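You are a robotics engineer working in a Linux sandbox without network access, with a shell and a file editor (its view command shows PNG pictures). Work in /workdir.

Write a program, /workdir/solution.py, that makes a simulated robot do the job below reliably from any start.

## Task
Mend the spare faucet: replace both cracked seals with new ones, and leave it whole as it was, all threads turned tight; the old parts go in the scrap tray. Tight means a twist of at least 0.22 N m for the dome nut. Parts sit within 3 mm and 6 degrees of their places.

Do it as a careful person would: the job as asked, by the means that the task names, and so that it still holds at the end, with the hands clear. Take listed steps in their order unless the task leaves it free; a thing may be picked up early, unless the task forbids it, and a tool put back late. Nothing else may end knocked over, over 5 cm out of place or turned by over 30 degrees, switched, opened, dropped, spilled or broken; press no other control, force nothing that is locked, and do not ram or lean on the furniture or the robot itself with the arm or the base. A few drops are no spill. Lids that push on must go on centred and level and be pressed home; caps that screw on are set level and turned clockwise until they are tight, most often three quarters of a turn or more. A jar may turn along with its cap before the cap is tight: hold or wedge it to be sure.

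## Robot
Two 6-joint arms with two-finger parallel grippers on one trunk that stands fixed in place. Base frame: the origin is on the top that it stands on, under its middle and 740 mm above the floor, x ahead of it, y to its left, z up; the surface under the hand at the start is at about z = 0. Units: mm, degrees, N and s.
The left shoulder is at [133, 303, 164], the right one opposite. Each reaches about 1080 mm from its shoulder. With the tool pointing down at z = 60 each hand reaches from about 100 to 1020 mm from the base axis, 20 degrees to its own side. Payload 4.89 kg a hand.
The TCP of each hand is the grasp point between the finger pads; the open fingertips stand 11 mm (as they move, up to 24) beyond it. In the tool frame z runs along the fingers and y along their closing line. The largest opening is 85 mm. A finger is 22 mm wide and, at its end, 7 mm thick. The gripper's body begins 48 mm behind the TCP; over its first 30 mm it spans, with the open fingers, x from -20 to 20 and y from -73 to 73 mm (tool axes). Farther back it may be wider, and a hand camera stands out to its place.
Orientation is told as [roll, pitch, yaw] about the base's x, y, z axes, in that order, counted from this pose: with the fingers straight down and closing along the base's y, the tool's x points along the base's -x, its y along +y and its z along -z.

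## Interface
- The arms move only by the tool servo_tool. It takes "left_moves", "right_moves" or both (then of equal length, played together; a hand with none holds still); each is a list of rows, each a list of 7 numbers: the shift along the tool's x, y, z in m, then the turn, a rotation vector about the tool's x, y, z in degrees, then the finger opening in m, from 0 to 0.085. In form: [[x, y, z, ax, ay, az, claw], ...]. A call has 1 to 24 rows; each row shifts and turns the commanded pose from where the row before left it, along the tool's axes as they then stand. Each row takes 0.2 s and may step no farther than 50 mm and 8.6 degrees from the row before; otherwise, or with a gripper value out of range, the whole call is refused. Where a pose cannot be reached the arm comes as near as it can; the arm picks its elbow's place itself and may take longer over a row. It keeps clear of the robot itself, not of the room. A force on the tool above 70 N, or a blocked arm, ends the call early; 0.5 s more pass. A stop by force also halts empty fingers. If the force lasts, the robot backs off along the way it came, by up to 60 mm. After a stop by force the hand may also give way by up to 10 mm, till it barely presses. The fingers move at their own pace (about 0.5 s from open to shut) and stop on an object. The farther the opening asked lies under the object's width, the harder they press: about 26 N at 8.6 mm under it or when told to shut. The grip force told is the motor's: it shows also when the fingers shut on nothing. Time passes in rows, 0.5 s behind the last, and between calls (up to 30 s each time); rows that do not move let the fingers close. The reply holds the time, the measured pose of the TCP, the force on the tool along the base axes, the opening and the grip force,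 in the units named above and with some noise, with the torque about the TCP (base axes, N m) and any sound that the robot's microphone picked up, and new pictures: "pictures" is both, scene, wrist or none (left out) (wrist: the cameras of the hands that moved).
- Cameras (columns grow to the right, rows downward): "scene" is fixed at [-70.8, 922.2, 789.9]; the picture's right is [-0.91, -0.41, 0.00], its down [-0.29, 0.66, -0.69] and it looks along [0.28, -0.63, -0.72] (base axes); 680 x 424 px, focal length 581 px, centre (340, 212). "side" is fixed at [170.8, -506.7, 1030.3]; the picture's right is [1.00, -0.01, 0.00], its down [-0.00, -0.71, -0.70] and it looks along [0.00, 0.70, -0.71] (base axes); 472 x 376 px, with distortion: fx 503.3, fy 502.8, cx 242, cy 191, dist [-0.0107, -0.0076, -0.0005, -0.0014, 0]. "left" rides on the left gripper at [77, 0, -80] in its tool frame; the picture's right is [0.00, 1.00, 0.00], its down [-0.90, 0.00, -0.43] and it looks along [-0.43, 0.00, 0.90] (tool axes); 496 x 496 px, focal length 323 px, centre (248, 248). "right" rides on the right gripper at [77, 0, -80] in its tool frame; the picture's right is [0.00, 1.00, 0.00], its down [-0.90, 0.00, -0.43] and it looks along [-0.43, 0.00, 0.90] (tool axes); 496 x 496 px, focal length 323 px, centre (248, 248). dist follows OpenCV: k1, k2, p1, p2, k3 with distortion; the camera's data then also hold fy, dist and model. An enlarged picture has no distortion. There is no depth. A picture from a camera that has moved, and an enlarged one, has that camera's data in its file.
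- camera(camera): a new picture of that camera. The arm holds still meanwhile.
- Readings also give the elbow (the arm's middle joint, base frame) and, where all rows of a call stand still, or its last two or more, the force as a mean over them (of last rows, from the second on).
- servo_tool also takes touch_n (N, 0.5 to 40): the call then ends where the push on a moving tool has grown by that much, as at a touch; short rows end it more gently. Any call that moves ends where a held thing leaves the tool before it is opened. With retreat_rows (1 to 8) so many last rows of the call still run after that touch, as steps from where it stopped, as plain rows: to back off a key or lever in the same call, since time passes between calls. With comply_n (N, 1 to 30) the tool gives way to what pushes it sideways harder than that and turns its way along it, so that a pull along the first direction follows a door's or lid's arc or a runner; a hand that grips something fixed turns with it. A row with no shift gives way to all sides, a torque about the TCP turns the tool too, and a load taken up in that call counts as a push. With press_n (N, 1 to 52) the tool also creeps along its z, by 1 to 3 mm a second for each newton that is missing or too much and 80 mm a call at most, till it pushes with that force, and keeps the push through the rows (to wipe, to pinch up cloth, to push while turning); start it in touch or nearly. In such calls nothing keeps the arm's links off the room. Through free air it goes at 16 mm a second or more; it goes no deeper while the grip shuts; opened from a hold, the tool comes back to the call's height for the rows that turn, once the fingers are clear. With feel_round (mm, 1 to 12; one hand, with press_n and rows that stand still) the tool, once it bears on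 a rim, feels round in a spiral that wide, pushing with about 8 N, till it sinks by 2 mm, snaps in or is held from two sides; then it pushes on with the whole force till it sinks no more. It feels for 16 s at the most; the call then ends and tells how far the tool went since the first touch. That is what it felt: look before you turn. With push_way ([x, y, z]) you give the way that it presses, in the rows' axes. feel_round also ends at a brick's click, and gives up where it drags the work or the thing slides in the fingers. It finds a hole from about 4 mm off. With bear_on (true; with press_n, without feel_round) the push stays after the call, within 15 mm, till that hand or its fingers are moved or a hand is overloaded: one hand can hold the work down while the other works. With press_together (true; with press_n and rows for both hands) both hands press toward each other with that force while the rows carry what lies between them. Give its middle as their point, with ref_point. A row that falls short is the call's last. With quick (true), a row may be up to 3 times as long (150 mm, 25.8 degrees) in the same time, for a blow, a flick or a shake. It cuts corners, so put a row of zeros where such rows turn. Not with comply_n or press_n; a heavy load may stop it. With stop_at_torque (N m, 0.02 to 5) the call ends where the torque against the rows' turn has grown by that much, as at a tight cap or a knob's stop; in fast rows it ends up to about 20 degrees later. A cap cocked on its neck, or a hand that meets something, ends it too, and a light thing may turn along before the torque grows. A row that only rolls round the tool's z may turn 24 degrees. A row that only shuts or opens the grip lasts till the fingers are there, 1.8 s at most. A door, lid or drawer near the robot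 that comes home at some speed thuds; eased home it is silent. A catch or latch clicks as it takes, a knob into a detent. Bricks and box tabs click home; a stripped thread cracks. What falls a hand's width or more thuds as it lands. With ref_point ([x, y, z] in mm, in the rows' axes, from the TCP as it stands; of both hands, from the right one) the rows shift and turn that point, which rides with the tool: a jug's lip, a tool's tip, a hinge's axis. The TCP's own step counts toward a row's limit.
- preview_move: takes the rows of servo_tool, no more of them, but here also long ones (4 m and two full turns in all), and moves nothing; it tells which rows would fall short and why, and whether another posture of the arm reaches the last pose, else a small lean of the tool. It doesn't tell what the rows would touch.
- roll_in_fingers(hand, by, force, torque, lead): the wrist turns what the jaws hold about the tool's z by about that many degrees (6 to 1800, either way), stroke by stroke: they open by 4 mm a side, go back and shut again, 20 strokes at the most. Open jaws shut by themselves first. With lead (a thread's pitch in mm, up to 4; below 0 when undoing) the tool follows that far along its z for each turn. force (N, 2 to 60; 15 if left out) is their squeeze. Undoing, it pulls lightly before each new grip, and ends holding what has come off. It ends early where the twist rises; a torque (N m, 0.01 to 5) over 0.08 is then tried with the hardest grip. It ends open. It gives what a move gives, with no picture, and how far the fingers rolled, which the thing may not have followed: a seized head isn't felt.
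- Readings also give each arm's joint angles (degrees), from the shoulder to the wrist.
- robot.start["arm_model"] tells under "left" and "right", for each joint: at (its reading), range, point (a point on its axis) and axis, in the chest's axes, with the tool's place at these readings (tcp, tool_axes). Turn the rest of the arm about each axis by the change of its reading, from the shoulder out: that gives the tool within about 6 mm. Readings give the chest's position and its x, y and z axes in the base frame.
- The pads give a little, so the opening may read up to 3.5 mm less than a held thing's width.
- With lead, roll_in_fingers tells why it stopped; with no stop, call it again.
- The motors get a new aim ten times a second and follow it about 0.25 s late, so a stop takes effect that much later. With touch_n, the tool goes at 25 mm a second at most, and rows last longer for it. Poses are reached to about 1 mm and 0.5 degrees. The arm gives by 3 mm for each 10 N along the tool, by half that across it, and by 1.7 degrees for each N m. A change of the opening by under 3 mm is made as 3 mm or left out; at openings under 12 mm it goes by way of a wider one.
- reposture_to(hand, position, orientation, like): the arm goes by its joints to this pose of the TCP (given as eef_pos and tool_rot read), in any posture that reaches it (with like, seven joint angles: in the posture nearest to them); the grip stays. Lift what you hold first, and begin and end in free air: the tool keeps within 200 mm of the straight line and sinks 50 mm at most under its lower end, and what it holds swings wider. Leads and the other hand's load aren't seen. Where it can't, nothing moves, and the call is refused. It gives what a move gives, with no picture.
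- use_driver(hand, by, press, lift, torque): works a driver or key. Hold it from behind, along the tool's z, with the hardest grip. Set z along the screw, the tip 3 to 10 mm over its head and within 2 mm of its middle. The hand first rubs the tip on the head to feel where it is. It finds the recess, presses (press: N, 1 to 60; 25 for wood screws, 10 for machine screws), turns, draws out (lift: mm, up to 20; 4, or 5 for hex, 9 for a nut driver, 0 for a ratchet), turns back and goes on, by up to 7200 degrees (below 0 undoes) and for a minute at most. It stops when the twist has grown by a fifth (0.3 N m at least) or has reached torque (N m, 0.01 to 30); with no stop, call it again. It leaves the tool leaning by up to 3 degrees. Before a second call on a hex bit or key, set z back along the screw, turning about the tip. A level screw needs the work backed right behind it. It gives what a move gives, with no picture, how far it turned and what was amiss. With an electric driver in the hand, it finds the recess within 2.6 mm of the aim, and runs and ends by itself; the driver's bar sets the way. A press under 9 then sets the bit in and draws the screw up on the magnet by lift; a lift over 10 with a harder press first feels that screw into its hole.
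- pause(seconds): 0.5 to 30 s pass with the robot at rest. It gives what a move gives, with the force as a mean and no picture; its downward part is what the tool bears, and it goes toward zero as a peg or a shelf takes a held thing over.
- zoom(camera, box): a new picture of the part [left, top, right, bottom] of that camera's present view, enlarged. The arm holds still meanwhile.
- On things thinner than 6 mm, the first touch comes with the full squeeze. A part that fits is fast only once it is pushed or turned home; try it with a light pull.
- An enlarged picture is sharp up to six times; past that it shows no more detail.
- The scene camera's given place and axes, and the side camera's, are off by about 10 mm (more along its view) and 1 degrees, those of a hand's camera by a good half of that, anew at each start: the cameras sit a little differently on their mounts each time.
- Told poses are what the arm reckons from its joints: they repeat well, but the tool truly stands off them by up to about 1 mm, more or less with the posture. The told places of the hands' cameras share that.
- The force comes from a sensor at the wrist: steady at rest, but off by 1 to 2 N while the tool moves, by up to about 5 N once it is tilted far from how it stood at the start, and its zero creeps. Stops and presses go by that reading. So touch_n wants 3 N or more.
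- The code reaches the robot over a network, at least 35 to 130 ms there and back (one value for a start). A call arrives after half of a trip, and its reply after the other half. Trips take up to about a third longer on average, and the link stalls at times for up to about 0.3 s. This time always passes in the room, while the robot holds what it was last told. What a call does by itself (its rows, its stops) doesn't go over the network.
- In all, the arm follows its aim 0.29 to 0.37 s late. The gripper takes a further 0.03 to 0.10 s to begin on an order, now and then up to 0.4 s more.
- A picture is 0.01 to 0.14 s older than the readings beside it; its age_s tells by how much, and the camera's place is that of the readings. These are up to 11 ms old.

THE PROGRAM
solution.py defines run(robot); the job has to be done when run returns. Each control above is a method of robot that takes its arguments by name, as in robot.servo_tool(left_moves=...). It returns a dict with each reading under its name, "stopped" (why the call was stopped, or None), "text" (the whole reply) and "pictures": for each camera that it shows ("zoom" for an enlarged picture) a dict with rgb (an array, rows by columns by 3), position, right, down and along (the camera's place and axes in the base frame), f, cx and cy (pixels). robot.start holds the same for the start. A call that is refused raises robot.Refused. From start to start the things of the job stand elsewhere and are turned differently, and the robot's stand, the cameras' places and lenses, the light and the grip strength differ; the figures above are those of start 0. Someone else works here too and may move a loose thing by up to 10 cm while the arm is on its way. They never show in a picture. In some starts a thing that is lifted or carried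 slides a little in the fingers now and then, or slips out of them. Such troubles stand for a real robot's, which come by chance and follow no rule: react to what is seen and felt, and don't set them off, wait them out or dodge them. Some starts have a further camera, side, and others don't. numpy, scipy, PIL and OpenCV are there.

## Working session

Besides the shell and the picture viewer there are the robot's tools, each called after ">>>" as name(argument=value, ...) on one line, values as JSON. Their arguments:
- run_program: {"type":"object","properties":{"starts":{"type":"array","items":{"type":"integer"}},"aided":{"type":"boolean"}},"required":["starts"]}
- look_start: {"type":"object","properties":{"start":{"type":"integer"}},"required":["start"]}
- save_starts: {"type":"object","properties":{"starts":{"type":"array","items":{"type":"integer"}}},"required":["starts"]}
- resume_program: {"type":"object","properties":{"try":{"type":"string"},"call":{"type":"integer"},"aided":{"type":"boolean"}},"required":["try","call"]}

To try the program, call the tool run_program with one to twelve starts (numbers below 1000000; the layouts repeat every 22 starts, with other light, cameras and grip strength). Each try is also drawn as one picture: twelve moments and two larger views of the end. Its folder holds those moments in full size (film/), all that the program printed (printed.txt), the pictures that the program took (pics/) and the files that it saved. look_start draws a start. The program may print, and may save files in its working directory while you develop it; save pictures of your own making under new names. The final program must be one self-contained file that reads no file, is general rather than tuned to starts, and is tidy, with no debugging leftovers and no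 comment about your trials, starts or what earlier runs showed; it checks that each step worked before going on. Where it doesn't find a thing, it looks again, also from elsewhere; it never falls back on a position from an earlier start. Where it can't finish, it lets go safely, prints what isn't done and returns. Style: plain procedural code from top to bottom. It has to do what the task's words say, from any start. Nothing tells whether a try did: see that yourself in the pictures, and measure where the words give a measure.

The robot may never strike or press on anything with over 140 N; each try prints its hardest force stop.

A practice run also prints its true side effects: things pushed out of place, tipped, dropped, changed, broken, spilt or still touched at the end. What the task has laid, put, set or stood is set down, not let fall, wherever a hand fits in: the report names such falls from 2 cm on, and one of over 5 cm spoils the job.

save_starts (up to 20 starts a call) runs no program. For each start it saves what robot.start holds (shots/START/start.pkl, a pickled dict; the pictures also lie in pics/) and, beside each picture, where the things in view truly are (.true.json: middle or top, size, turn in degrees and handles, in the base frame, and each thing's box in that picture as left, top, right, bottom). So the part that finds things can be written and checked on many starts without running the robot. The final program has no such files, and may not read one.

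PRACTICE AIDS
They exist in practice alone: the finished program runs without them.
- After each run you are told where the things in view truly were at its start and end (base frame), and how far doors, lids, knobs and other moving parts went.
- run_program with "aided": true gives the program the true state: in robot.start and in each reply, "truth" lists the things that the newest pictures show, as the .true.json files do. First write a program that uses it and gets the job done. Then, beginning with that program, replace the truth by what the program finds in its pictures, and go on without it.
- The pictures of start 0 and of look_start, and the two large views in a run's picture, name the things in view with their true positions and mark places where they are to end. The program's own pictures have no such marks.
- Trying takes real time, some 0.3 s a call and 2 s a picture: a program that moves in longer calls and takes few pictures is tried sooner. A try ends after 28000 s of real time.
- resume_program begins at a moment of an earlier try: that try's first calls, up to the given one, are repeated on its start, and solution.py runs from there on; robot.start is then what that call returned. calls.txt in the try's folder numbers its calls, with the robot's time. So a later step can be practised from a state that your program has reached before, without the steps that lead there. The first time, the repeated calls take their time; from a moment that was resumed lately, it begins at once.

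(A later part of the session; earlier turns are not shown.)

>>> run_program(starts=[148,149], aided=true)

```text
start 148: the program ran to its end; ended at 3429 s after 1344 calls; force stops 0; side effects: fix swivel was dropped, not set down; picture: runs/082_start148/film.png
truly, at the start (base frame, mm): seal middle [323.0, 191.0, 5.0], turned 120.0 degrees; swivel spout middle [226.0, 455.0, 89.0], turned -114.0 degrees; seal middle [162.0, 50.0, 5.0], turned 6.0 degrees; dome nut middle [255.0, 520.0, 115.0], turned -90.0 degrees; cracked seal middle [255.0, 520.0, 97.0], turned -90.0 degrees; fix scrap top [181.0, 221.0, 4.0], turned 165.0 degrees; spares block middle [250.0, 45.0, 10.0], turned -90.0 degrees; vent cap middle [315.0, -175.0, 8.0], turned -90.0 degrees; leaflet middle [550.0, 307.0, 133.0], turned -77.0 degrees; scrap tray middle [181.0, 221.0, 11.0], turned 165.0 degrees; seedling pot middle [240.0, -215.0, 24.0], turned -90.0 degrees; seedling pot middle [313.0, -255.0, 24.0], turned -90.0 degrees
truly, at the end (base frame, mm): seal middle [323.0, 191.0, 5.0], turned 120.0 degrees; swivel spout middle [306.0, 445.0, 41.0], turned -15.0 degrees; seal middle [162.0, 50.0, 5.0], turned 6.0 degrees; dome nut middle [436.0, 620.0, 14.0], turned -43.0 degrees; cracked seal middle [255.0, 520.0, 49.0], turned -72.0 degrees; cracked seal middle [201.0, 210.0, 9.0], turned -22.0 degrees; fix scrap top [181.0, 221.0, 4.0], turned 165.0 degrees; leaflet middle [550.0, 307.0, 133.0], turned -77.0 degrees; scrap tray middle [181.0, 221.0, 11.0], turned 165.0 degrees; seedling pot middle [313.0, -335.0, 24.0], turned -90.0 degrees; seedling pot middle [313.0, -255.0, 24.0], turned -90.0 degrees; pot deck middle [435.0, -325.0, 13.0], turned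 -90.0 degrees; seedling pot middle [240.0, -375.0, 24.0], turned -90.0 degrees; seedling pot middle [240.0, -295.0, 24.0], turned -90.0 degrees; leaflet middle [630.0, -500.0, 133.0], turned -90.0 degrees
Trying to drop 128: the spout is not in the fingers
Trying to drop 135: the spout is not in the fingers
Trying to drop 135: the spout is nowhere to be seen
Trying to drop 135: the spout is nowhere to be seen
Trying to drop 145: the spout is nowhere to be seen
Trying to drop 125: the spout is not in the fingers
Trying to drop 140: the spout is not in the fingers
Trying to drop 126: the spout is not in the fingers
Trying to drop 126: the spout is nowhere to be seen
The faucet is mended.

start 149: the program ran to its end; ended at 312 s after 182 calls; force stops 0; side effects: none; picture: runs/082_start149/film.png
truly, at the start (base frame, mm): seal middle [140.0, 133.0, 5.0], turned 69.0 degrees; swivel spout middle [226.0, 555.0, 89.0], turned -114.0 degrees; seal middle [390.0, 116.0, 5.0], turned 90.0 degrees; dome nut middle [255.0, 620.0, 115.0], turned -90.0 degrees; cracked seal middle [255.0, 620.0, 97.0], turned -90.0 degrees; fix scrap top [229.0, 354.0, 4.0], turned -56.0 degrees; leaflet middle [564.0, 328.0, 133.0], turned -94.0 degrees; vent cap middle [315.0, -75.0, 8.0], turned -90.0 degrees; seedling pot middle [313.0, -155.0, 24.0], turned -90.0 degrees; pot deck middle [435.0, -225.0, 13.0], turned -90.0 degrees
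truly, at the end (base frame, mm): seal middle [140.0, 133.0, 5.0], turned 69.0 degrees; swivel spout middle [261.0, 549.0, 87.0], turned -85.0 degrees; seal middle [390.0, 116.0, 5.0], turned 90.0 degrees; dome nut middle [420.0, 663.0, 14.0], turned 28.0 degrees; cracked seal middle [245.0, 338.0, 9.0], turned -121.0 degrees; fix scrap top [229.0, 354.0, 4.0], turned -56.0 degrees; scrap tray middle [229.0, 354.0, 11.0], turned -56.0 degrees; spares block middle [250.0, 145.0, 10.0], turned -90.0 degrees; leaflet middle [564.0, 328.0, 133.0], turned -94.0 degrees; leaflet middle [630.0, -400.0, 133.0], turned -90.0 degrees; seedling pot middle [313.0, -235.0, 24.0], turned -90.0 degrees; propagator trough middle [270.0, -440.0, 30.0], turned -90.0 degrees; seedling pot middle [240.0, -275.0, 24.0], turned -90.0 degrees; pot deck middle [435.0, -225.0, 13.0], turned -90.0 degrees
Trying to take the spout off: there is no clear way for the arm
Trying to take the spout off: there is no clear way for the arm
Trying to take the spout off: there is no clear way for the arm
Trying to take the spout off: there is no clear way for the arm
Trying to take the spout off: there is no clear way for the arm
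Not done: take the spout off; drop 128; drop 135; drop 145; drop 125; drop 140; drop 126
```

```bash
cd /workdir; ls; ls src; wc -l src/*; cat lg.sh lg2.sh tl.sh build.sh bexp.sh
```

```text
bexp.sh
build.sh
e1.py
ed.py
exp.py
lab.py
last.sh
lg.sh
lg2.sh
lib0.py
map.py
mont.py
o.png
off.py
old
old2
old3
pics
runs
shots
side_data.pkl
side_rows.pkl
solution.py
src
start0
t1.py
t10.py
t11.py
t12.py
t13.py
t14.py
t15.py
t16.py
t17.py
t18.py
t2.py
t3.py
t4.py
t5.py
t6.py
t7.py
t8.py
t9.py
t_kin.py
t_or.py
tl.sh
tr.py
trace.txt
vis.py
core.py
dev.py
exp0.py
exp1.py
motion.py
sight.py
task.py
things.py
  220 src/core.py
   33 src/dev.py
   22 src/exp0.py
   18 src/exp1.py
  203 src/motion.py
  408 src/sight.py
  858 src/task.py
  110 src/things.py
 1872 total
# usage: lg.sh run from-pattern n : log lines after a pattern
grep '^#' runs/$1*/trace.txt | grep -v '# view\|# post\|# stroke' | sed 's/\.00//g; s/, /,/g' | grep -m1 -A${3:-30} -- "$2" | cut -c1-${4:-170}
grep "^# " runs/$1*/trace.txt | grep -v "# view\|sight\|# again\|# park" | sed -n "/$2/,\$p" | sed 's/\.00//g; s/, /,/g; s/^# //; s/\.[0-9],/,/g; s/\.[0-9]\]/]/g' | cut -c1-120
# usage: tl.sh run pattern before after [nth]: raw trace round a pattern
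f=$(ls runs/$1/trace.txt); n=$(grep -n -- "$2" $f | sed -n ${5:-1}p | cut -d: -f1); sed -n "$((n-$3)),$((n+$4))p" $f | sed 's/, /,/g; s/ T\[[^]]*\]//; s/ q[-0-9.]*//' | cut -c1-${W:-175}
cat src/core.py src/things.py src/motion.py src/sight.py src/dev.py src/task.py > solution.py
cat src/core.py src/things.py src/motion.py src/sight.py src/dev.py src/task.py src/exp0.py src/exp1.py > solution.py
```

```bash
cd /workdir; cat src/core.py src/motion.py
```

```text
"""Replace both seals of the spare faucet with the left arm. Lengths in mm, angles in degrees."""
from collections import defaultdict
from contextlib import suppress
from itertools import product
from types import SimpleNamespace

import cv2
import numpy as np
from scipy.ndimage import gaussian_filter, map_coordinates, maximum_filter
from scipy.optimize import least_squares, minimize
from scipy.spatial.distance import cdist
from scipy.spatial.transform import Rotation

X, Y, Z = np.eye(3)

# The arm: link lengths, sideways offset of the wrist, and the hand camera in the tool frame.
UPPER_ARM, FOREARM, WRIST_LINK, WRIST_OFFSET, TOOL_LENGTH = 425.0, 393.0, 100.0, 134.0, 242.0
JOINT_LOW = np.array([-165, -88, 8, -60, 15, -168])
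JOINT_HIGH = np.array([165, 105, 157.3, 265, 165, 168])
CAMERA_PLACE, CAMERA_LEAN = np.array([77.0, 0.0, -80.0]), 25.5

MARGIN, SAFE_SWING = 8.0, 22.0

# The room: its walls, the table's near edge, and how far the table goes on to the left of the faucet.
FAR_WALL, SIDE_WALL, NEAR_EDGE, LEFT_OF_FAUCET = 725.0, 1130.0, -60.0, 410.0

# Where the camera is pointed to see the table in the left arm's reach, and that table in cells.
SWEEP = ((260, 650), (260, 550), (480, 350), (480, 350), (280, 300), (250, 0), (100, 220))
TABLE_CELLS = np.array(list(product(range(0, 800, 5), range(-200, 1050, 5), [0])), float)
BLUE, RED, YELLOW = np.array([[-1.0, 0.0, 1.0], [1.0, -1.0, 0.0], [0.0, 1.0, -1.0]])

# The faucet, in heights above the table. The spout's frame is at the foot of its hub, x along the tube.
CAP_REACH, CAP_HEIGHT, CAP_RADIUS = 100.0, 76.7, 6.5
LOWER_SEAT, HUB_FOOT, UPPER_SEAT, NUT_FOOT, STUD_TOP = 44.0, 50.0, 92.0, 102.0, 115.5
RING_RADIUS, RING_BORE, RING_HEIGHT = 18.0, 13.5, 10.0
NUT_RADIUS, NUT_BORE, NUT_WALL, NUT_HEIGHT, THREAD_PITCH = 20.0, 10.0, 16.0, 27.0, 1.5
HUB_RADIUS, HUB_NECK, HUB_BORE, HUB_HEIGHT, TUBE_RADIUS = 23.0, 19.5, 13.0, 43.0, 10.0
TUBE = np.array([[15, 0, 19.5], [40, 0, 27], [62, 0, 34.5], [130, 0, 65], [143, 0, 64], [151, 0, 58], [153, 0, 46],
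                 [153, 0, 32]])
TUBE_GRIP, TUBE_MIDDLE = np.array([50.0, 0.0, 32.0]), np.array([117.0, 0.0, 61.5])
TUBE_SLOPE, SPOUT_SAG = 24.0, 2.0
TRAY_HALF, TRAY_FLOOR, TRAY_RIM = np.array([62.0, 47.0]), 4.0, 22.0
LEAFLET = np.array([[-210, -96, 5], [210, -96, 5], [210, 48, 267], [-210, 48, 267]])
TIGHTEN_TO = 0.3

S = SimpleNamespace()


class Trouble(Exception):
    """A step went wrong."""


# ---------------------------------------------------------------- geometry

def turn(axis, angle):
    return Rotation.from_rotvec(np.asarray(axis, float) * angle, degrees=True).as_matrix()


def heading(angle):
    return np.array([np.cos(np.radians(angle)), np.sin(np.radians(angle)), 0.0])


def bearing(vector):
    return np.degrees(np.arctan2(vector[1], vector[0]))


def wrap(angle):
    return (angle + 180) % 360 - 180


def at_height(point, z):
    return np.array([point[0], point[1], z], float)


def flat_distance(a, b):
    return np.hypot(a[0] - b[0], a[1] - b[1])


def downward(yaw, lean=0.0):
    """Tool axes, fingers down. A lean turns about the closing line and takes the wrist toward yaw."""
    return turn(Z, yaw) @ turn(Y, lean) @ np.diag([-1.0, 1.0, -1.0])


def fingertip(opening):
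    """How far the fingertips stand beyond the TCP."""
    return np.interp(opening, [20, 36, 46, 60, 85], [23.3, 22.3, 21.0, 18.2, 10.0])


def swung(pose, centre, angle, rise=0.0):
    """The pose turned about the upright line through centre."""
    spin = turn(Z, angle)
    return centre + spin @ (pose[0] - centre) + rise * Z, spin @ pose[1]


def within(frame, pose):
    """A pose that is given in a frame, in the base frame."""
    return frame[0] + frame[1] @ pose[0], frame[1] @ pose[1]


def inverse(frame):
    return -frame[1].T @ frame[0], frame[1].T


def shifted(pose, shift):
    return pose[0] + shift, pose[1]


def drawn_back(pose, distance):
    return shifted(pose, -distance * pose[1][:, 2])


def line(start, end, step=35.0, twist=8.0):
    """Poses along the straight way from start to end, one for each row."""
    spin = Rotation.from_matrix(start[1].T @ end[1]).as_rotvec(degrees=True)
    count = int(max(1, np.ceil(np.linalg.norm(end[0] - start[0]) / step), np.ceil(np.linalg.norm(spin) / twist)))
    return [(start[0] + (end[0] - start[0]) * k / count, start[1] @ turn(spin, k / count))
            for k in range(1, count + 1)]


def balls(start, end, radius, spacing=None):
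    """A rod as a row of balls (x, y, z, radius)."""
    count = int(np.linalg.norm(np.subtract(end, start)) / (spacing or radius)) + 2
    return np.column_stack([np.linspace(start, end, count), np.full(count, float(radius))])


def placed(shape, origin, axes):
    return np.column_stack([origin + shape[:, :3] @ axes.T, shape[:, 3]])


def lowest(shape):
    return (shape[:, 2] - shape[:, 3]).min()


def gap(these, those):
    return (cdist(these[:, :3], those[:, :3]) - these[:, 3:] - those[:, 3]).min()


# ---------------------------------------------------------------- model of the left arm

def arm_points(joints):
    """The arm's sideways axis, its elbow, two wrist points and the tool's pose at these joint angles."""
    ahead, side = heading(-joints[0]), heading(-joints[0] - 90)
    upper, fore, link = np.radians([joints[1], joints[1] + joints[2], joints[1] + joints[2] - joints[3] + 90])
    elbow = S.shoulder + UPPER_ARM * (np.sin(upper) * ahead + np.cos(upper) * Z)
    first = elbow + FOREARM * (np.sin(fore) * ahead + np.cos(fore) * Z)
    axis = np.sin(link) * ahead + np.cos(link) * Z
    wrist = first + WRIST_OFFSET * side + WRIST_LINK * axis
    along = turn(axis, joints[4] - 90) @ np.cross(axis, side)
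    across = turn(along, -joints[5]) @ -axis
    axes = np.column_stack([across, np.cross(along, across), along])
    return side, elbow, first, wrist, (wrist + TOOL_LENGTH * along, axes)


def joints_for(pose):
    """Joint angles for a tool pose with the elbow up, or None where it is out of reach."""
    along = pose[1][:, 2]
    wrist = pose[0] - TOOL_LENGTH * along - S.shoulder
    radius = np.hypot(wrist[0], wrist[1])
    if radius < WRIST_OFFSET + 25:
        return None
    swing = bearing(wrist) + np.degrees(np.arcsin(WRIST_OFFSET / radius))
    ahead, side = heading(swing), heading(swing - 90)
    axis = np.cross(side, along)
    axis /= np.linalg.norm(axis)
    first = wrist - WRIST_LINK * axis
    out, up = first @ ahead, first[2]
    cosine = (out ** 2 + up ** 2 - UPPER_ARM ** 2 - FOREARM ** 2) / (2 * UPPER_ARM * FOREARM)
    if abs(cosine) > 1:
        return None
    bend = np.arccos(cosine)
    upper = np.arctan2(out, up) - np.arctan2(FOREARM * np.sin(bend), UPPER_ARM + FOREARM * cosine)
    link = np.arctan2(axis @ ahead, axis[2])
    across = pose[1][:, 0]
    roll = np.arctan2(np.cross(axis, across) @ along, -axis @ across)
    joints = np.degrees([-np.radians(swing), upper, bend, upper + bend - link + np.pi / 2,
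                         np.arccos(along @ side), roll])
    return joints if np.all(joints > JOINT_LOW) and np.all(joints < JOINT_HIGH) else None


def hand_shape(opening):
    """The hand as balls in the tool frame: the fingers, and the rest with the camera."""
    half, tip = opening / 2, fingertip(opening)
    finger = [(-6, half + 4, tip - 5, 5), (6, half + 4, tip - 5, 5), (0, half + 6, tip - 20, 10),
              (0, half + 12, tip - 42, 15)]
    knuckle = [(0, half / 2 + 28, -45, 20), (0, half / 2 + 30, -68, 20)]
    body = [(0, 0, -85, 38), (0, 0, -120, 42), (0, 0, -160, 42), (-42, 0, -102, 22), (82, 0, -92, 25),
            (48, 0, -125, 22)]
    mirror = np.array([1, -1, 1, 1])
    return np.vstack([finger, finger * mirror]), np.vstack([knuckle, knuckle * mirror, body])


def arm_shape(joints):
    """The arm as balls: its column, shoulder and upper arm, which the hand can meet; and all that moves."""
    side, elbow, first, wrist, tool = arm_points(joints)
    second = first + WRIST_OFFSET * side
    upper = balls(S.shoulder + 138 * side, elbow + 138 * side, 56, 45)
    near = np.vstack([balls(at_height(S.shoulder, 20), S.shoulder + 10 * Z, 66),
                      balls(S.shoulder + 60 * side, S.shoulder + 160 * side, 64, 35), upper])
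    return near, np.vstack([balls(S.shoulder + 95 * side, S.shoulder + 138 * side, 82), upper,
                            balls(elbow, first, 48, 50), balls(first - 20 * side, second, 50),
                            balls(second - 0.25 * (wrist - second), wrist, 52),
                            balls(wrist - 20 * tool[1][:, 2], wrist + 50 * tool[1][:, 2], 50)])


def clearance(pose, opening, ignore=(), load=None):
    """Least distance of the arm from the room and from itself. Hand and load may come close to what is ignored."""
    joints = joints_for(pose)
    if joints is None:
        return -100.0
    near, arm = arm_shape(joints)
    fingers, body = (placed(shape, *pose) for shape in hand_shape(opening))
    hand = np.vstack([fingers, body] + ([] if load is None else [placed(load, *pose)]))
    return min([gap(hand, near) - 24, lowest(body), lowest(arm)]
               + [gap(arm if name in ignore else np.vstack([arm, hand]), shape) for name, shape in S.room.items()])


def arm_room(pose):
    """Least distance of the arm, without the hand, from the room at this pose."""
    joints = joints_for(pose)
    return np.inf if joints is None else gap(arm_shape(joints)[1], np.vstack(list(S.room.values())))


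# ---------------------------------------------------------------- moving

def act(name, **arguments):
    S.now = getattr(S.robot, name)(**arguments)


def tool_pose(hand='left'):
    spin = Rotation.from_euler('xyz', S.now[hand + '_tool_rot'], degrees=True).as_matrix()
    return np.array(S.now[hand + '_eef_pos']), spin @ downward(0)


def tool_yaw():
    return bearing(tool_pose()[1][:, 1]) - 90


def force():
    return np.array(S.now['left_ft_force'])


def steps(start, poses):
    """Shift and turn from each pose to the next, in the tool's axes."""
    return [[*(a[1].T @ (b[0] - a[0]) / 1000), *Rotation.from_matrix(a[1].T @ b[1]).as_rotvec(degrees=True)]
            for a, b in zip([start] + poses, poses)]


def play(moves, **options):
    """Play the rows at the present opening. True if a touch or a twist ended them early."""
    for first in range(0, len(moves), 24):
        rows = np.array(moves[first:first + 24], float)
        act('servo_tool', left_moves=[[*row, S.opening / 1000] for row in rows.tolist()], **options)
        for row in rows:
            S.aim = S.aim[0] + S.aim[1] @ row[:3] * 1000, S.aim[1] @ turn(row[3:], 1)
        trace(options)  # DEV
        point, axes = tool_pose()
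        if 'press_n' in options:
            S.aim = shifted(S.aim, (point - S.aim[0]) @ axes[:, 2] * axes[:, 2])
        astray = np.linalg.norm(point - S.aim[0]) > 1.2 or np.abs(axes - S.aim[1]).max() > 0.01
        if S.now['stopped'] or astray and rows[:, :6].any() and np.linalg.norm(force()) < 5:
            S.aim = point, axes
        if 'out of reach' in S.now['text'] or 'blocked' in (S.now['stopped'] or ''):
            S.aim = point, axes
            raise Trouble('the arm could not get there')
        if S.now['stopped']:
            return True
    return False


def fingers(opening):
    S.opening = opening
    play([[0] * 6])


def rest():
    """Stand still for a moment and give the mean force."""
    play([[0] * 6] * 2)
    return force()


def follow(poses, **options):
    """Go through the poses. True if the tool touched something on the way."""
    if min(arm_room(pose) for pose in poses) < min(0, arm_room(S.aim)) - 2:
        raise Trouble('the arm would touch something')
    while play(steps(S.aim, poses), **options):
        if 'left the tool' not in S.now['stopped']:
            return True
        check_load()
        nearest = int(np.argmin([np.linalg.norm(pose[0] - tool_pose()[0]) for pose in poses]))
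        poses = line(S.aim, poses[nearest]) + poses[nearest + 1:]
    return False


def move(pose, step=35.0):
    if follow(line(S.aim, pose, step)):
        raise Trouble('the hand met something')


def feel(pose, push=4.0, step=4.0):
    """Go slowly toward the pose. True if the tool touched something first."""
    return follow(line(S.aim, pose, step), touch_n=push)


def rise(height, step=35.0):
    move(shifted(S.aim, height * Z), step)


def back_off(distance):
    move(drawn_back(S.aim, distance))


def roll(angle, pitch=0.0, step=18.0, **options):
    """Turn about the tool's own axis, clockwise from above, and follow a thread of that pitch."""
    count = int(abs(angle) / (step + 0.01)) + 1
    return play([[0, 0, pitch * angle / 360 / count / 1000, 0, 0, angle / count]] * count, **options)


def check_load():
    """Make sure that what was picked up is still between the fingers."""
    if S.load is not None and not holds(*KINDS[S.load.name].widths):
        name, S.load = S.load.name, None
        S.places[name].append(at_height(tool_pose()[0], 0))
        raise Trouble(f'the {name} is not in the fingers')


def holds(least, most):
    return least < S.now['left_gripper_width'] < most and S.now['left_gripper_force'] > 1.5


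def joint_way(start, end):
    """Poses from start to end with all joints turning evenly, close enough together for one row each."""
    first, last = joints_for(start), joints_for(end)
    if first is None or last is None:
        return None
    count = int(np.abs(last - first).max() / 8) + 1
    while True:
        way = [arm_points(first + (last - first) * k / count)[-1] for k in range(1, count)] + [end]
        sizes = np.array(steps(start, way))
        if np.linalg.norm(sizes[:, :3], axis=1).max() < 0.04 and np.linalg.norm(sizes[:, 3:], axis=1).max() < 8.2:
            return way
        count += 1 + count // 6


def travel(goal):
    """Take the lowest way to the goal that keeps clear of the room and of the arm itself."""
    def room(pose):
        return min(clearance(pose, S.opening, load=load), lowest(placed(ends, *pose)) - 15)
    start, load = S.aim, S.load and S.load.shape
    ends = hand_shape(S.opening)[0] if load is None else load
    needed = min(2 * MARGIN, room(start), room(goal)) - 2
    best, widest = None, min(needed, 0) - 0.1
    for height, slant in product((0, 120, 170, 220, 280, 340, 420), (False, True)):
        tops = [shifted(pose, (-pose[1][:, 2] if slant else Z) * max(0, height - pose[0][2])) for pose in (start, goal)]
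        way = joint_way(*tops)
        if way is None:
            continue
        way = line(start, tops[0]) + way + line(tops[1], goal)
        free = min(map(room, way))
        if free > widest:
            best, widest = way, free
        if widest >= needed:
            break
    if best is None:
        raise Trouble('there is no clear way for the arm')
    if follow(best):
        raise Trouble('the hand met something on its way')
    check_load()


def roomiest(options, room, enough=3 * MARGIN):
    """The first of the options that has enough room, else the one with most."""
    best, widest = None, MARGIN / 2
    for option in options:
        free = room(option)
        if free >= enough:
            return option
        if free > widest:
            best, widest = option, free
    if best is None:
        raise Trouble('there is no room for the hand')
    return best


def yaws_from_here(spacing=15):
    """All yaws of the tool: first the nearest to its present one, and after a failure others."""
    now = tool_yaw() + 50 * S.failures
    return sorted(range(-180, 180, spacing), key=lambda yaw: abs(wrap(yaw - now)))


def clear_sweep(room):
    """Least and greatest yaw of the longest sweep of the tool that has room all along."""
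    yaws = np.arange(-180, 180, 5)
    free = np.tile([room(yaw) > MARGIN for yaw in yaws], 2)
    best, length = (0, 0), 0
    for index, clear in enumerate(free):
        length = length + 1 if clear else 0
        if length - 1 > (best[1] - best[0]) / 5:
            best = (5 * (index - length + 1) - 180, 5 * index - 180)
    return best


def park_right_arm():
    start = tool_pose('right')
    base = np.array(S.now['chest position']) + S.robot.start['arm_model']['right']['point'][0]
    high = at_height(start[0], max(start[0][2], 430)), start[1]
    way = line(start, high, 45) + line(high, (at_height(base + [330, 60, 0], high[0][2]), start[1]), 45)
    act('servo_tool', right_moves=[[*map(float, step), 0.085] for step in steps(start, way)][:24])


def unfold_left_arm():
    """Where the arm starts bent over backward, fold it up above its base and swing it round behind."""
    joints, usual = np.delete(S.now['left_joint angles'], 2), joints_for(tool_pose())
    if usual is not None and abs(usual[0] - joints[0]) < 10:
        return
    folded, front = np.array([joints[0], -40, 80, 40, 90, joints[5]]), np.array([0, -40, 80, 40, 90, 0])
    stations = [*np.linspace(joints, folded, 3)[1:], *np.linspace(folded, front, 5)[1:], [0, -25, 85, 60, 90, 0]]
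    for station in stations:
        point, axes = arm_points(station)[-1]
        angles = Rotation.from_matrix(axes @ downward(0)).as_euler('xyz', degrees=True)
        act('reposture_to', hand='left', position=point.tolist(), orientation=angles.tolist(),
            like=np.insert(np.array(station, float), 2, 0).tolist())
        S.aim = tool_pose()
        log('reposture', S.now['left_joint angles'], S.now['stopped'])  # DEV
```

```bash
cd /workdir; cat src/task.py | sed -n 1,430p
```

```text
# ---------------------------------------------------------------- carrying and setting down

def hold_on(name, tilt=0, flip=0, lean=0, reach=17, point=None):
    """The tool's pose in a thing's frame: astride its grip point, tilted about its x axis and leaned along it."""
    kind = KINDS[name]
    axes = turn(Y, -kind.slope) @ turn(X, tilt) @ turn(Y, lean) @ downward(flip)
    return (kind.grip if point is None else point) - reach * axes[:, 2], axes


def usual_hold(name, roll=0):
    """The hold with which a thing is taken up from the table, as it lies at this roll."""
    kind = KINDS[name]
    if roll:
        return hold_on(name, np.sign(roll) * kind.lies[roll].tilts[0] - roll, kind.flips[0])
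    return S.spout_hold if name == 'spout' else (23.5 * Z, downward(0))


def load_of(name, hold=None):
    """A thing in the fingers: its shape in the tool's frame, and the roll and hold with which it is set down."""
    hold = hold or usual_hold(name)
    return SimpleNamespace(name=name, shape=placed(KINDS[name].shape, *inverse(hold)), roll=0, hold=hold)


def lift_load(load, step=15):
    """Lift what the fingers have closed on."""
    S.load = load
    S.room.pop(load.name, None)
    del S.places[load.name][-1:]
    check_load()
    rise(50, step)
    check_load()


def release():
    width, S.load = S.now['left_gripper_width'], None
    fingers(width + 5)
    fingers(width + 13)


def lay_down(pose, slack):
    """Set the load down where it touches, not more than the slack above the pose, and draw the open hand off it."""
    travel(shifted(pose, 50 * Z))
    move(shifted(pose, 24 * Z), 20)
    touched = feel(shifted(pose, 8 * Z), 4, 4) or any(feel(shifted(pose, up * Z), 3, 2) for up in (-8, -30))
    if tool_pose()[0][2] > pose[0][2] + 4:
        touched = feel(shifted(pose, -15 * Z), 9, 2)
    check_load()
    log('laid at', tool_pose()[0][2] - pose[0][2])  # DEV
    if not touched or tool_pose()[0][2] > pose[0][2] + slack:
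        raise Trouble(f'the {S.load.name} did not come to rest')
    name = S.load.name
    release()
    if 'seal' in name:
        fingers(44)
    back_off(50)


def park():
    """Set the load down on bare table near the faucet, where the hand has room to take it up again."""
    def room(option):
        frame = lying(load.name, *option, load.roll)
        body = placed(KINDS[load.name].shape, *frame) + [0, 0, 0, 22]
        apart = gap(body, things) - 10
        if apart < MARGIN or not bare_table(body):
            return -1
        poses = [within(frame, hold) for hold in (load.hold, usual_hold(load.name, load.roll))]
        return min(apart, *(clearance(shifted(pose, up * Z), 54) * (4 if pose[1][2, 2] > -0.9 else 1)
                            for pose in poses for up in (0, 60)))
    load, yaws = S.load, yaws_from_here(30)
    things = np.vstack(list(S.room.values()) + [[[*place, 35]] for place in S.places['new seal']])
    spot, yaw = roomiest([(S.post + reach * heading(way), yaw) for reach in range(140, 400, 30)
                          for way in range(105, -106, -15) for yaw in yaws], room, 45)
    log('park', load.name, spot, yaw)  # DEV
    S.bare[np.linalg.norm(TABLE_CELLS - spot, axis=1) < 25] = False
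    lay_down(within(lying(load.name, spot, yaw, load.roll), load.hold), 24)
    note_loose(load.name, spot, yaw, load.roll)


def come_astride(pose):
    """From some way back, bring the open fingers down both sides of a thing."""
    move(drawn_back(pose, 32))
    if feel(pose, 5, 5) and np.linalg.norm(tool_pose()[0] - pose[0]) > 4:
        raise Trouble('the fingers came down on something')


def roll_over(name, fit):
    """Take up a fallen thing with a tilted hand, and set it down almost a quarter turn nearer to upright.
    Where there is no room for that hand, the thing is only carried to a better place."""
    def pose_for(tilt, lean, yaw, flip):
        return within(lying(name, fit.origin, yaw, fit.roll), hold_on(name, side * tilt - fit.roll, flip, lean))
    kind, lie, side = KINDS[name], KINDS[name].lies[fit.roll], np.sign(fit.roll)
    yaws = yaws_from_here() if fit.roll == 180 else [fit.yaw]
    tilt, lean, _, flip = option = roomiest(
        product((lie.tilts[0], 15, 0, -15), (0, 15, -15), yaws, kind.flips),
        lambda option: min(clearance(drawn_back(pose_for(*option), back), kind.opening, (name,)) for back in (0, 60)),
        MARGIN)
    log('roll over', option)  # DEV
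    fingers(kind.opening)
    travel(drawn_back(pose_for(*option), 60))
    come_astride(pose_for(*option))
    fingers(kind.squeeze)
    load = load_of(name, hold_on(name, side * tilt - fit.roll, flip, lean))
    load.roll = fit.roll
    if tilt == lie.tilts[0]:
        load.roll, load.hold = lie.onto, hold_on(name, side * lie.tilts[1] - lie.onto, flip, lean)
    lift_load(load)
    park()


def find_upright(name, wanted=lambda fit: True):
    for _ in range(5):
        fit = find(name, wanted)
        if fit.roll == 0:
            return fit
        roll_over(name, fit)
    raise Trouble(f'the {name} does not stay upright')


def table_grip(point, height, opening, ignore=(), leans=(0,), reach=0.0):
    """A pose with room for the hand, in which the point 'reach' beyond the TCP is at this height over the place."""
    def room(pose):
        return min(clearance(shifted(pose, up * Z), opening, ignore) for up in (0, 50, 80))
    for lean in leans:
        axes = [downward(yaw, sign * lean) for yaw in yaws_from_here() for sign in ((1, -1) if lean else (1,))]
        poses = [(at_height(point, height) - reach * frame[:, 2], frame) for frame in axes]
        if lean == leans[-1] or max(map(room, poses)) > MARGIN:
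            return roomiest(poses, room, 4 * MARGIN)


def get_clear():
    """After a mishap, set down what is held and take the open hand out of the way."""
    for _ in range(3):
        with suppress(Trouble, S.robot.Refused):
            check_load()
            if S.load and not feel(shifted(S.aim, max(0, STUD_TOP + 70 - S.aim[0][2]) * Z), 25, 5):
                park()
    with suppress(Trouble, S.robot.Refused):
        if S.load:
            S.places[S.load.name].append(at_height(S.aim[0], 0))
            feel((at_height(S.aim[0], 15), S.aim[1]), 4, 5)
    with suppress(Trouble, S.robot.Refused):
        if S.now['left_gripper_force'] > 1.5 or S.load:
            release()
        if S.aim[0][2] < 200:
            back_off(50)
            rise(max(0, 230 - S.aim[0][2]))


# ---------------------------------------------------------------- at the post

def axis_grip(height, yaw, lean=0.0):
    """The pose with the fingertips at this height and the pads, 8 mm from their ends, on the post's axis."""
    axes = downward(yaw, lean)
    return at_height(S.post, height + 8) - (fingertip(40) - 8) * axes[:, 2], axes


def ring_axes(seat, across=None):
    """Upright tool axes with room to take the fingers down the post to this seat, closing across a line if given."""
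    def room(axes):
        return min(clearance((at_height(S.post, height), axes), 46, ('post', 'faucet'))
                   for height in (seat + 21, seat + 50, STUD_TOP + 50))
    options = [downward(yaw) for yaw in yaws_from_here()]
    if across is not None:
        options.sort(key=lambda axes: abs(axes[:, 1] @ across))
    outward = np.cross(Z, heading(bearing(S.post - S.shoulder)))
    return roomiest([turn(outward, lean) @ axes for lean in (0, 2, 4) for axes in options], room, 14)


def come_over(pose):
    travel(shifted(pose, (STUD_TOP + 55 - pose[0][2]) * Z))
    move(shifted(pose, (STUD_TOP + 45 - pose[0][2]) * Z))


def come_round(pose):
    """Bring the open fingers down round the post."""
    come_over(pose)
    if feel(pose, 8, 5):
        raise Trouble('the fingers did not pass down the post')


def leave_post():
    move((at_height(S.aim[0], STUD_TOP + 55), S.aim[1]))


def feel_stack(seat, push=4.0):
    """The height at which the fingertips, straddling the post, come down on what lies round it."""
    fingers(29)
    feel((at_height(S.post, seat - 5 + fingertip(29)), S.aim[1]), push, 4)
    height = tool_pose()[0][2] - fingertip(29)
    log('stack', height)  # DEV
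    rise(5)
    return height


def stack_height(seat):
    """How high the parts on the post reach, where that is not below the seat."""
    come_over((S.post, ring_axes(seat)))
    height = feel_stack(seat)
    leave_post()
    return height


def grip_fixed(least, most):
    """Grip something that is fixed, and give way to it along the closing line."""
    free = rest()
    fingers(0)
    for _ in range(4):
        push = (rest() - free) @ S.aim[1][:, 1]
        if abs(push) < 1.5:
            break
        play([[0, np.clip(push / 7, -3, 3) / 1000, 0, 0, 0, 0]])
    if not holds(least, most):
        raise Trouble('the fingers found no hold on the faucet')


def centre_on_stud():
    """Touch the stud from four sides with what hangs round it, and end midway."""
    point, axes = tool_pose()
    for way in (heading(tool_yaw() + 90), heading(tool_yaw())):
        ends = []
        for side in (1, -1):
            feel((point + side * 7 * way, axes), 3, 1)
            ends.append((tool_pose()[0] - point) @ way)
        log('probe', ends)  # DEV
        point = point + np.mean(ends) * way
        move((point, axes), 2)


def slide_home(height):
    """Take what hangs round the post down it till the tool is at this height, and tell how far short it ends."""
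    for push in (5, 6, 9, 12):
        feel((at_height(S.aim[0], height - 3), S.aim[1]), push, 3.5)
        short = tool_pose()[0][2] - height
        log('slid to', short)  # DEV
        if short < 3.5:
            break
        rise(3)
        centre_on_stud()
    return short


# ---------------------------------------------------------------- the nut

def grip_nut():
    """Grip the nut on its thread, and learn from that where the post is."""
    grip_fixed(37, 43)
    across = at_height(S.aim[1][:, 1], 0)
    S.post = S.post + (tool_pose()[0] - S.post) @ across * across
    log('post', S.post)  # DEV


def leaned_sweep():
    """The least lean of the tool that lets it turn the nut with the spout at home, and the yaws of that stroke."""
    best = 0, 0, 0
    for lean in (0, 12, -12, 20, -20, 26, -26, 32, -32, 38, -38):
        low, high = clear_sweep(lambda yaw: min(
            clearance(shifted(axis_grip(NUT_FOOT, yaw, lean), up * Z), 54, ('post',)) for up in (0, 50)))
        if high - low > best[2] - best[1]:
            best = lean, low, high
        if high - low >= 60:
            break
    lean, low, high = best
    if high - low < 20:
        raise Trouble('there is no room to turn the nut')
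    spare = max(0, high - low - 60) / 2
    return lean, low + spare, high - spare


def swing(angle, pitch=0.0, step=3.0, **options):
    """Turn the tool about the post's axis, anticlockwise from above, and follow a thread of that pitch."""
    angles = np.linspace(0, angle, int(abs(angle) / step) + 2)[1:]
    return follow([swung(S.aim, S.post, part, pitch * part / 360) for part in angles], **options)


def twist_on_post():
    """The twist about the post's axis that the tool bears."""
    push = rest()
    return S.now['left_torque'][2] + np.cross(tool_pose()[0] - S.post, push)[2] / 1000


def loosen_nut():
    """Ease the nut till the spout can swivel under it."""
    lean, low, high = leaned_sweep()
    log('loosen', lean, low, high)  # DEV
    fingers(62)
    turned = 0
    come_round(axis_grip(NUT_FOOT, low, lean))
    for _ in range(8):
        grip_nut()
        swing(high - low, THREAD_PITCH)
        twists = [abs(twist_on_post()) for _ in range(3)]
        log('twist', twists)  # DEV
        turned += high - low
        fingers(54)
        if turned >= 100 and max(twists) < 0.2:
            return leave_post()
        swing(low - high, step=8)
    raise Trouble('the nut does not come loose')


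def nut_sweep():
    """The range of yaws in which the upright hand can turn the nut."""
    low, high = clear_sweep(lambda yaw: clearance(axis_grip(NUT_FOOT + 1, yaw), 54, ('post',)))
    spare = max(0, high - low - 216) / 2
    if high - low < 40:
        raise Trouble('there is no room to turn the nut')
    return low + spare, high - spare


def wind_to(yaw, sweep, height):
    """Open the fingers round the nut and roll them to a new yaw within the sweep."""
    fingers(54)
    middle = np.mean(sweep)
    roll(wrap(tool_yaw() - middle) + middle - yaw)
    move(axis_grip(height, yaw))


def unscrew_nut():
    low, high = sweep = nut_sweep()
    height = NUT_FOOT + 0.5
    fingers(60)
    come_round(axis_grip(height, low + min(90, high - low)))
    grip_nut()
    for _ in range(int(2000 / (high - low))):
        wind_to(low, sweep, height)
        grip_nut()
        roll(low - high, THREAD_PITCH)
        height += THREAD_PITCH * (high - low) / 360
        if not feel(shifted(S.aim, 4 * Z), 5, 1):
            return lift_load(load_of('nut'), 8)
    raise Trouble('the nut does not come off')


def nut_top():
    """The height at which the shut fingertips come down on the dome."""
    pose = at_height(S.post, NUT_FOOT + NUT_HEIGHT + fingertip(0)), ring_axes(UPPER_SEAT)
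    come_over(pose)
    fingers(0)
    if not feel(shifted(pose, -6 * Z), 4, 1):
        raise Trouble('the nut is not on the post')
    height = tool_pose()[0][2] - fingertip(0)
    log('nut top', height, force())  # DEV
    leave_post()
    return height


def take_nut_off():
    if S.failures and stack_height(UPPER_SEAT) < STUD_TOP:
        return find('nut')
    unscrew_nut()
    park()


def fetch_nut():
    """Take the nut from the table, with a first grip across the second to bring it to the middle of the pads."""
    def room(yaws):
        return min(clearance((at_height(fit.origin, height), downward(yaw)), 60, ('nut',))
                   for yaw in np.linspace(*yaws, 5) for height in (23.5, 85))
    fit = find_upright('nut')
    first, second = roomiest([(yaw, yaw + way) for way in (90, -90, 60, -60, 0) for yaw in yaws_from_here()], room)
    pose = within(lying('nut', fit.origin, first), usual_hold('nut'))
    fingers(60)
    travel(drawn_back(pose, 60))
    check_still_there('nut', fit)
    come_astride(pose)
    fingers(36)
    fingers(60)
    roll(first - second)
    fingers(25)
    lift_load(load_of('nut'))


def run_nut_down(angle, sweep):
    """Turn the nut that the fingers hold on the stud by this angle, in strokes from the high end of the sweep."""
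    low, high = sweep
    while angle > 0:
        stuck = roll(min(angle, high - low), press_n=4, stop_at_torque=0.2)
        log('stroke', tool_pose()[0], S.now['left_torque'], force(), bool(S.now['stopped']))  # DEV
        angle = 0 if stuck else angle - (high - low)
        if angle > 0:
            wind_to(high, sweep, max(tool_pose()[0][2] - fingertip(40), NUT_FOOT + 0.5))
            fingers(0)
    fingers(54)
    leave_post()


def set_nut_on_stud(pose):
    """Bring the nut down to the start of its thread. If it lands on the stud's end, feel round for the way in."""
    def is_on():
        check_load()
        log('nut met the stud at', tool_pose()[0] - pose[0])  # DEV
        return tool_pose()[0][2] < pose[0][2] + 9
    travel(shifted(pose, 40 * Z))
    move(shifted(pose, 18 * Z))
    feel(pose, 4, 1.5)
    if not is_on():
        play([[0] * 6] * 2, press_n=6, feel_round=4)
        S.aim = tool_pose()
        if not is_on():
            raise Trouble('the nut does not go over the stud')
        S.load = None
        fingers(54)
        move((at_height(pose[0], S.aim[0][2]), pose[1]))
        fingers(25)
    S.load = None


def put_nut_on():
    """Run the nut down to about where it was eased to, so that the spout can still swivel."""
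    if S.failures and stack_height(UPPER_SEAT) > STUD_TOP:
        take_nut_off()
    fetch_nut()
    sweep = nut_sweep()
    pose, proud = axis_grip(NUT_FOOT + 0.5, sweep[1]), 3.0
    set_nut_on_stud(pose)
    for _ in range(4):
        run_nut_down(360 * (proud - 0.4) / THREAD_PITCH, sweep)
        proud = nut_top() - S.eased_top
        if proud < 0.9:
            return
        fingers(54)
        come_round(shifted(pose, proud * Z))
        grip_nut()
    raise Trouble('the nut does not run down its thread')


def tighten_nut():
    """Turn the nut in strokes till it has withstood the twist asked for three times."""
```

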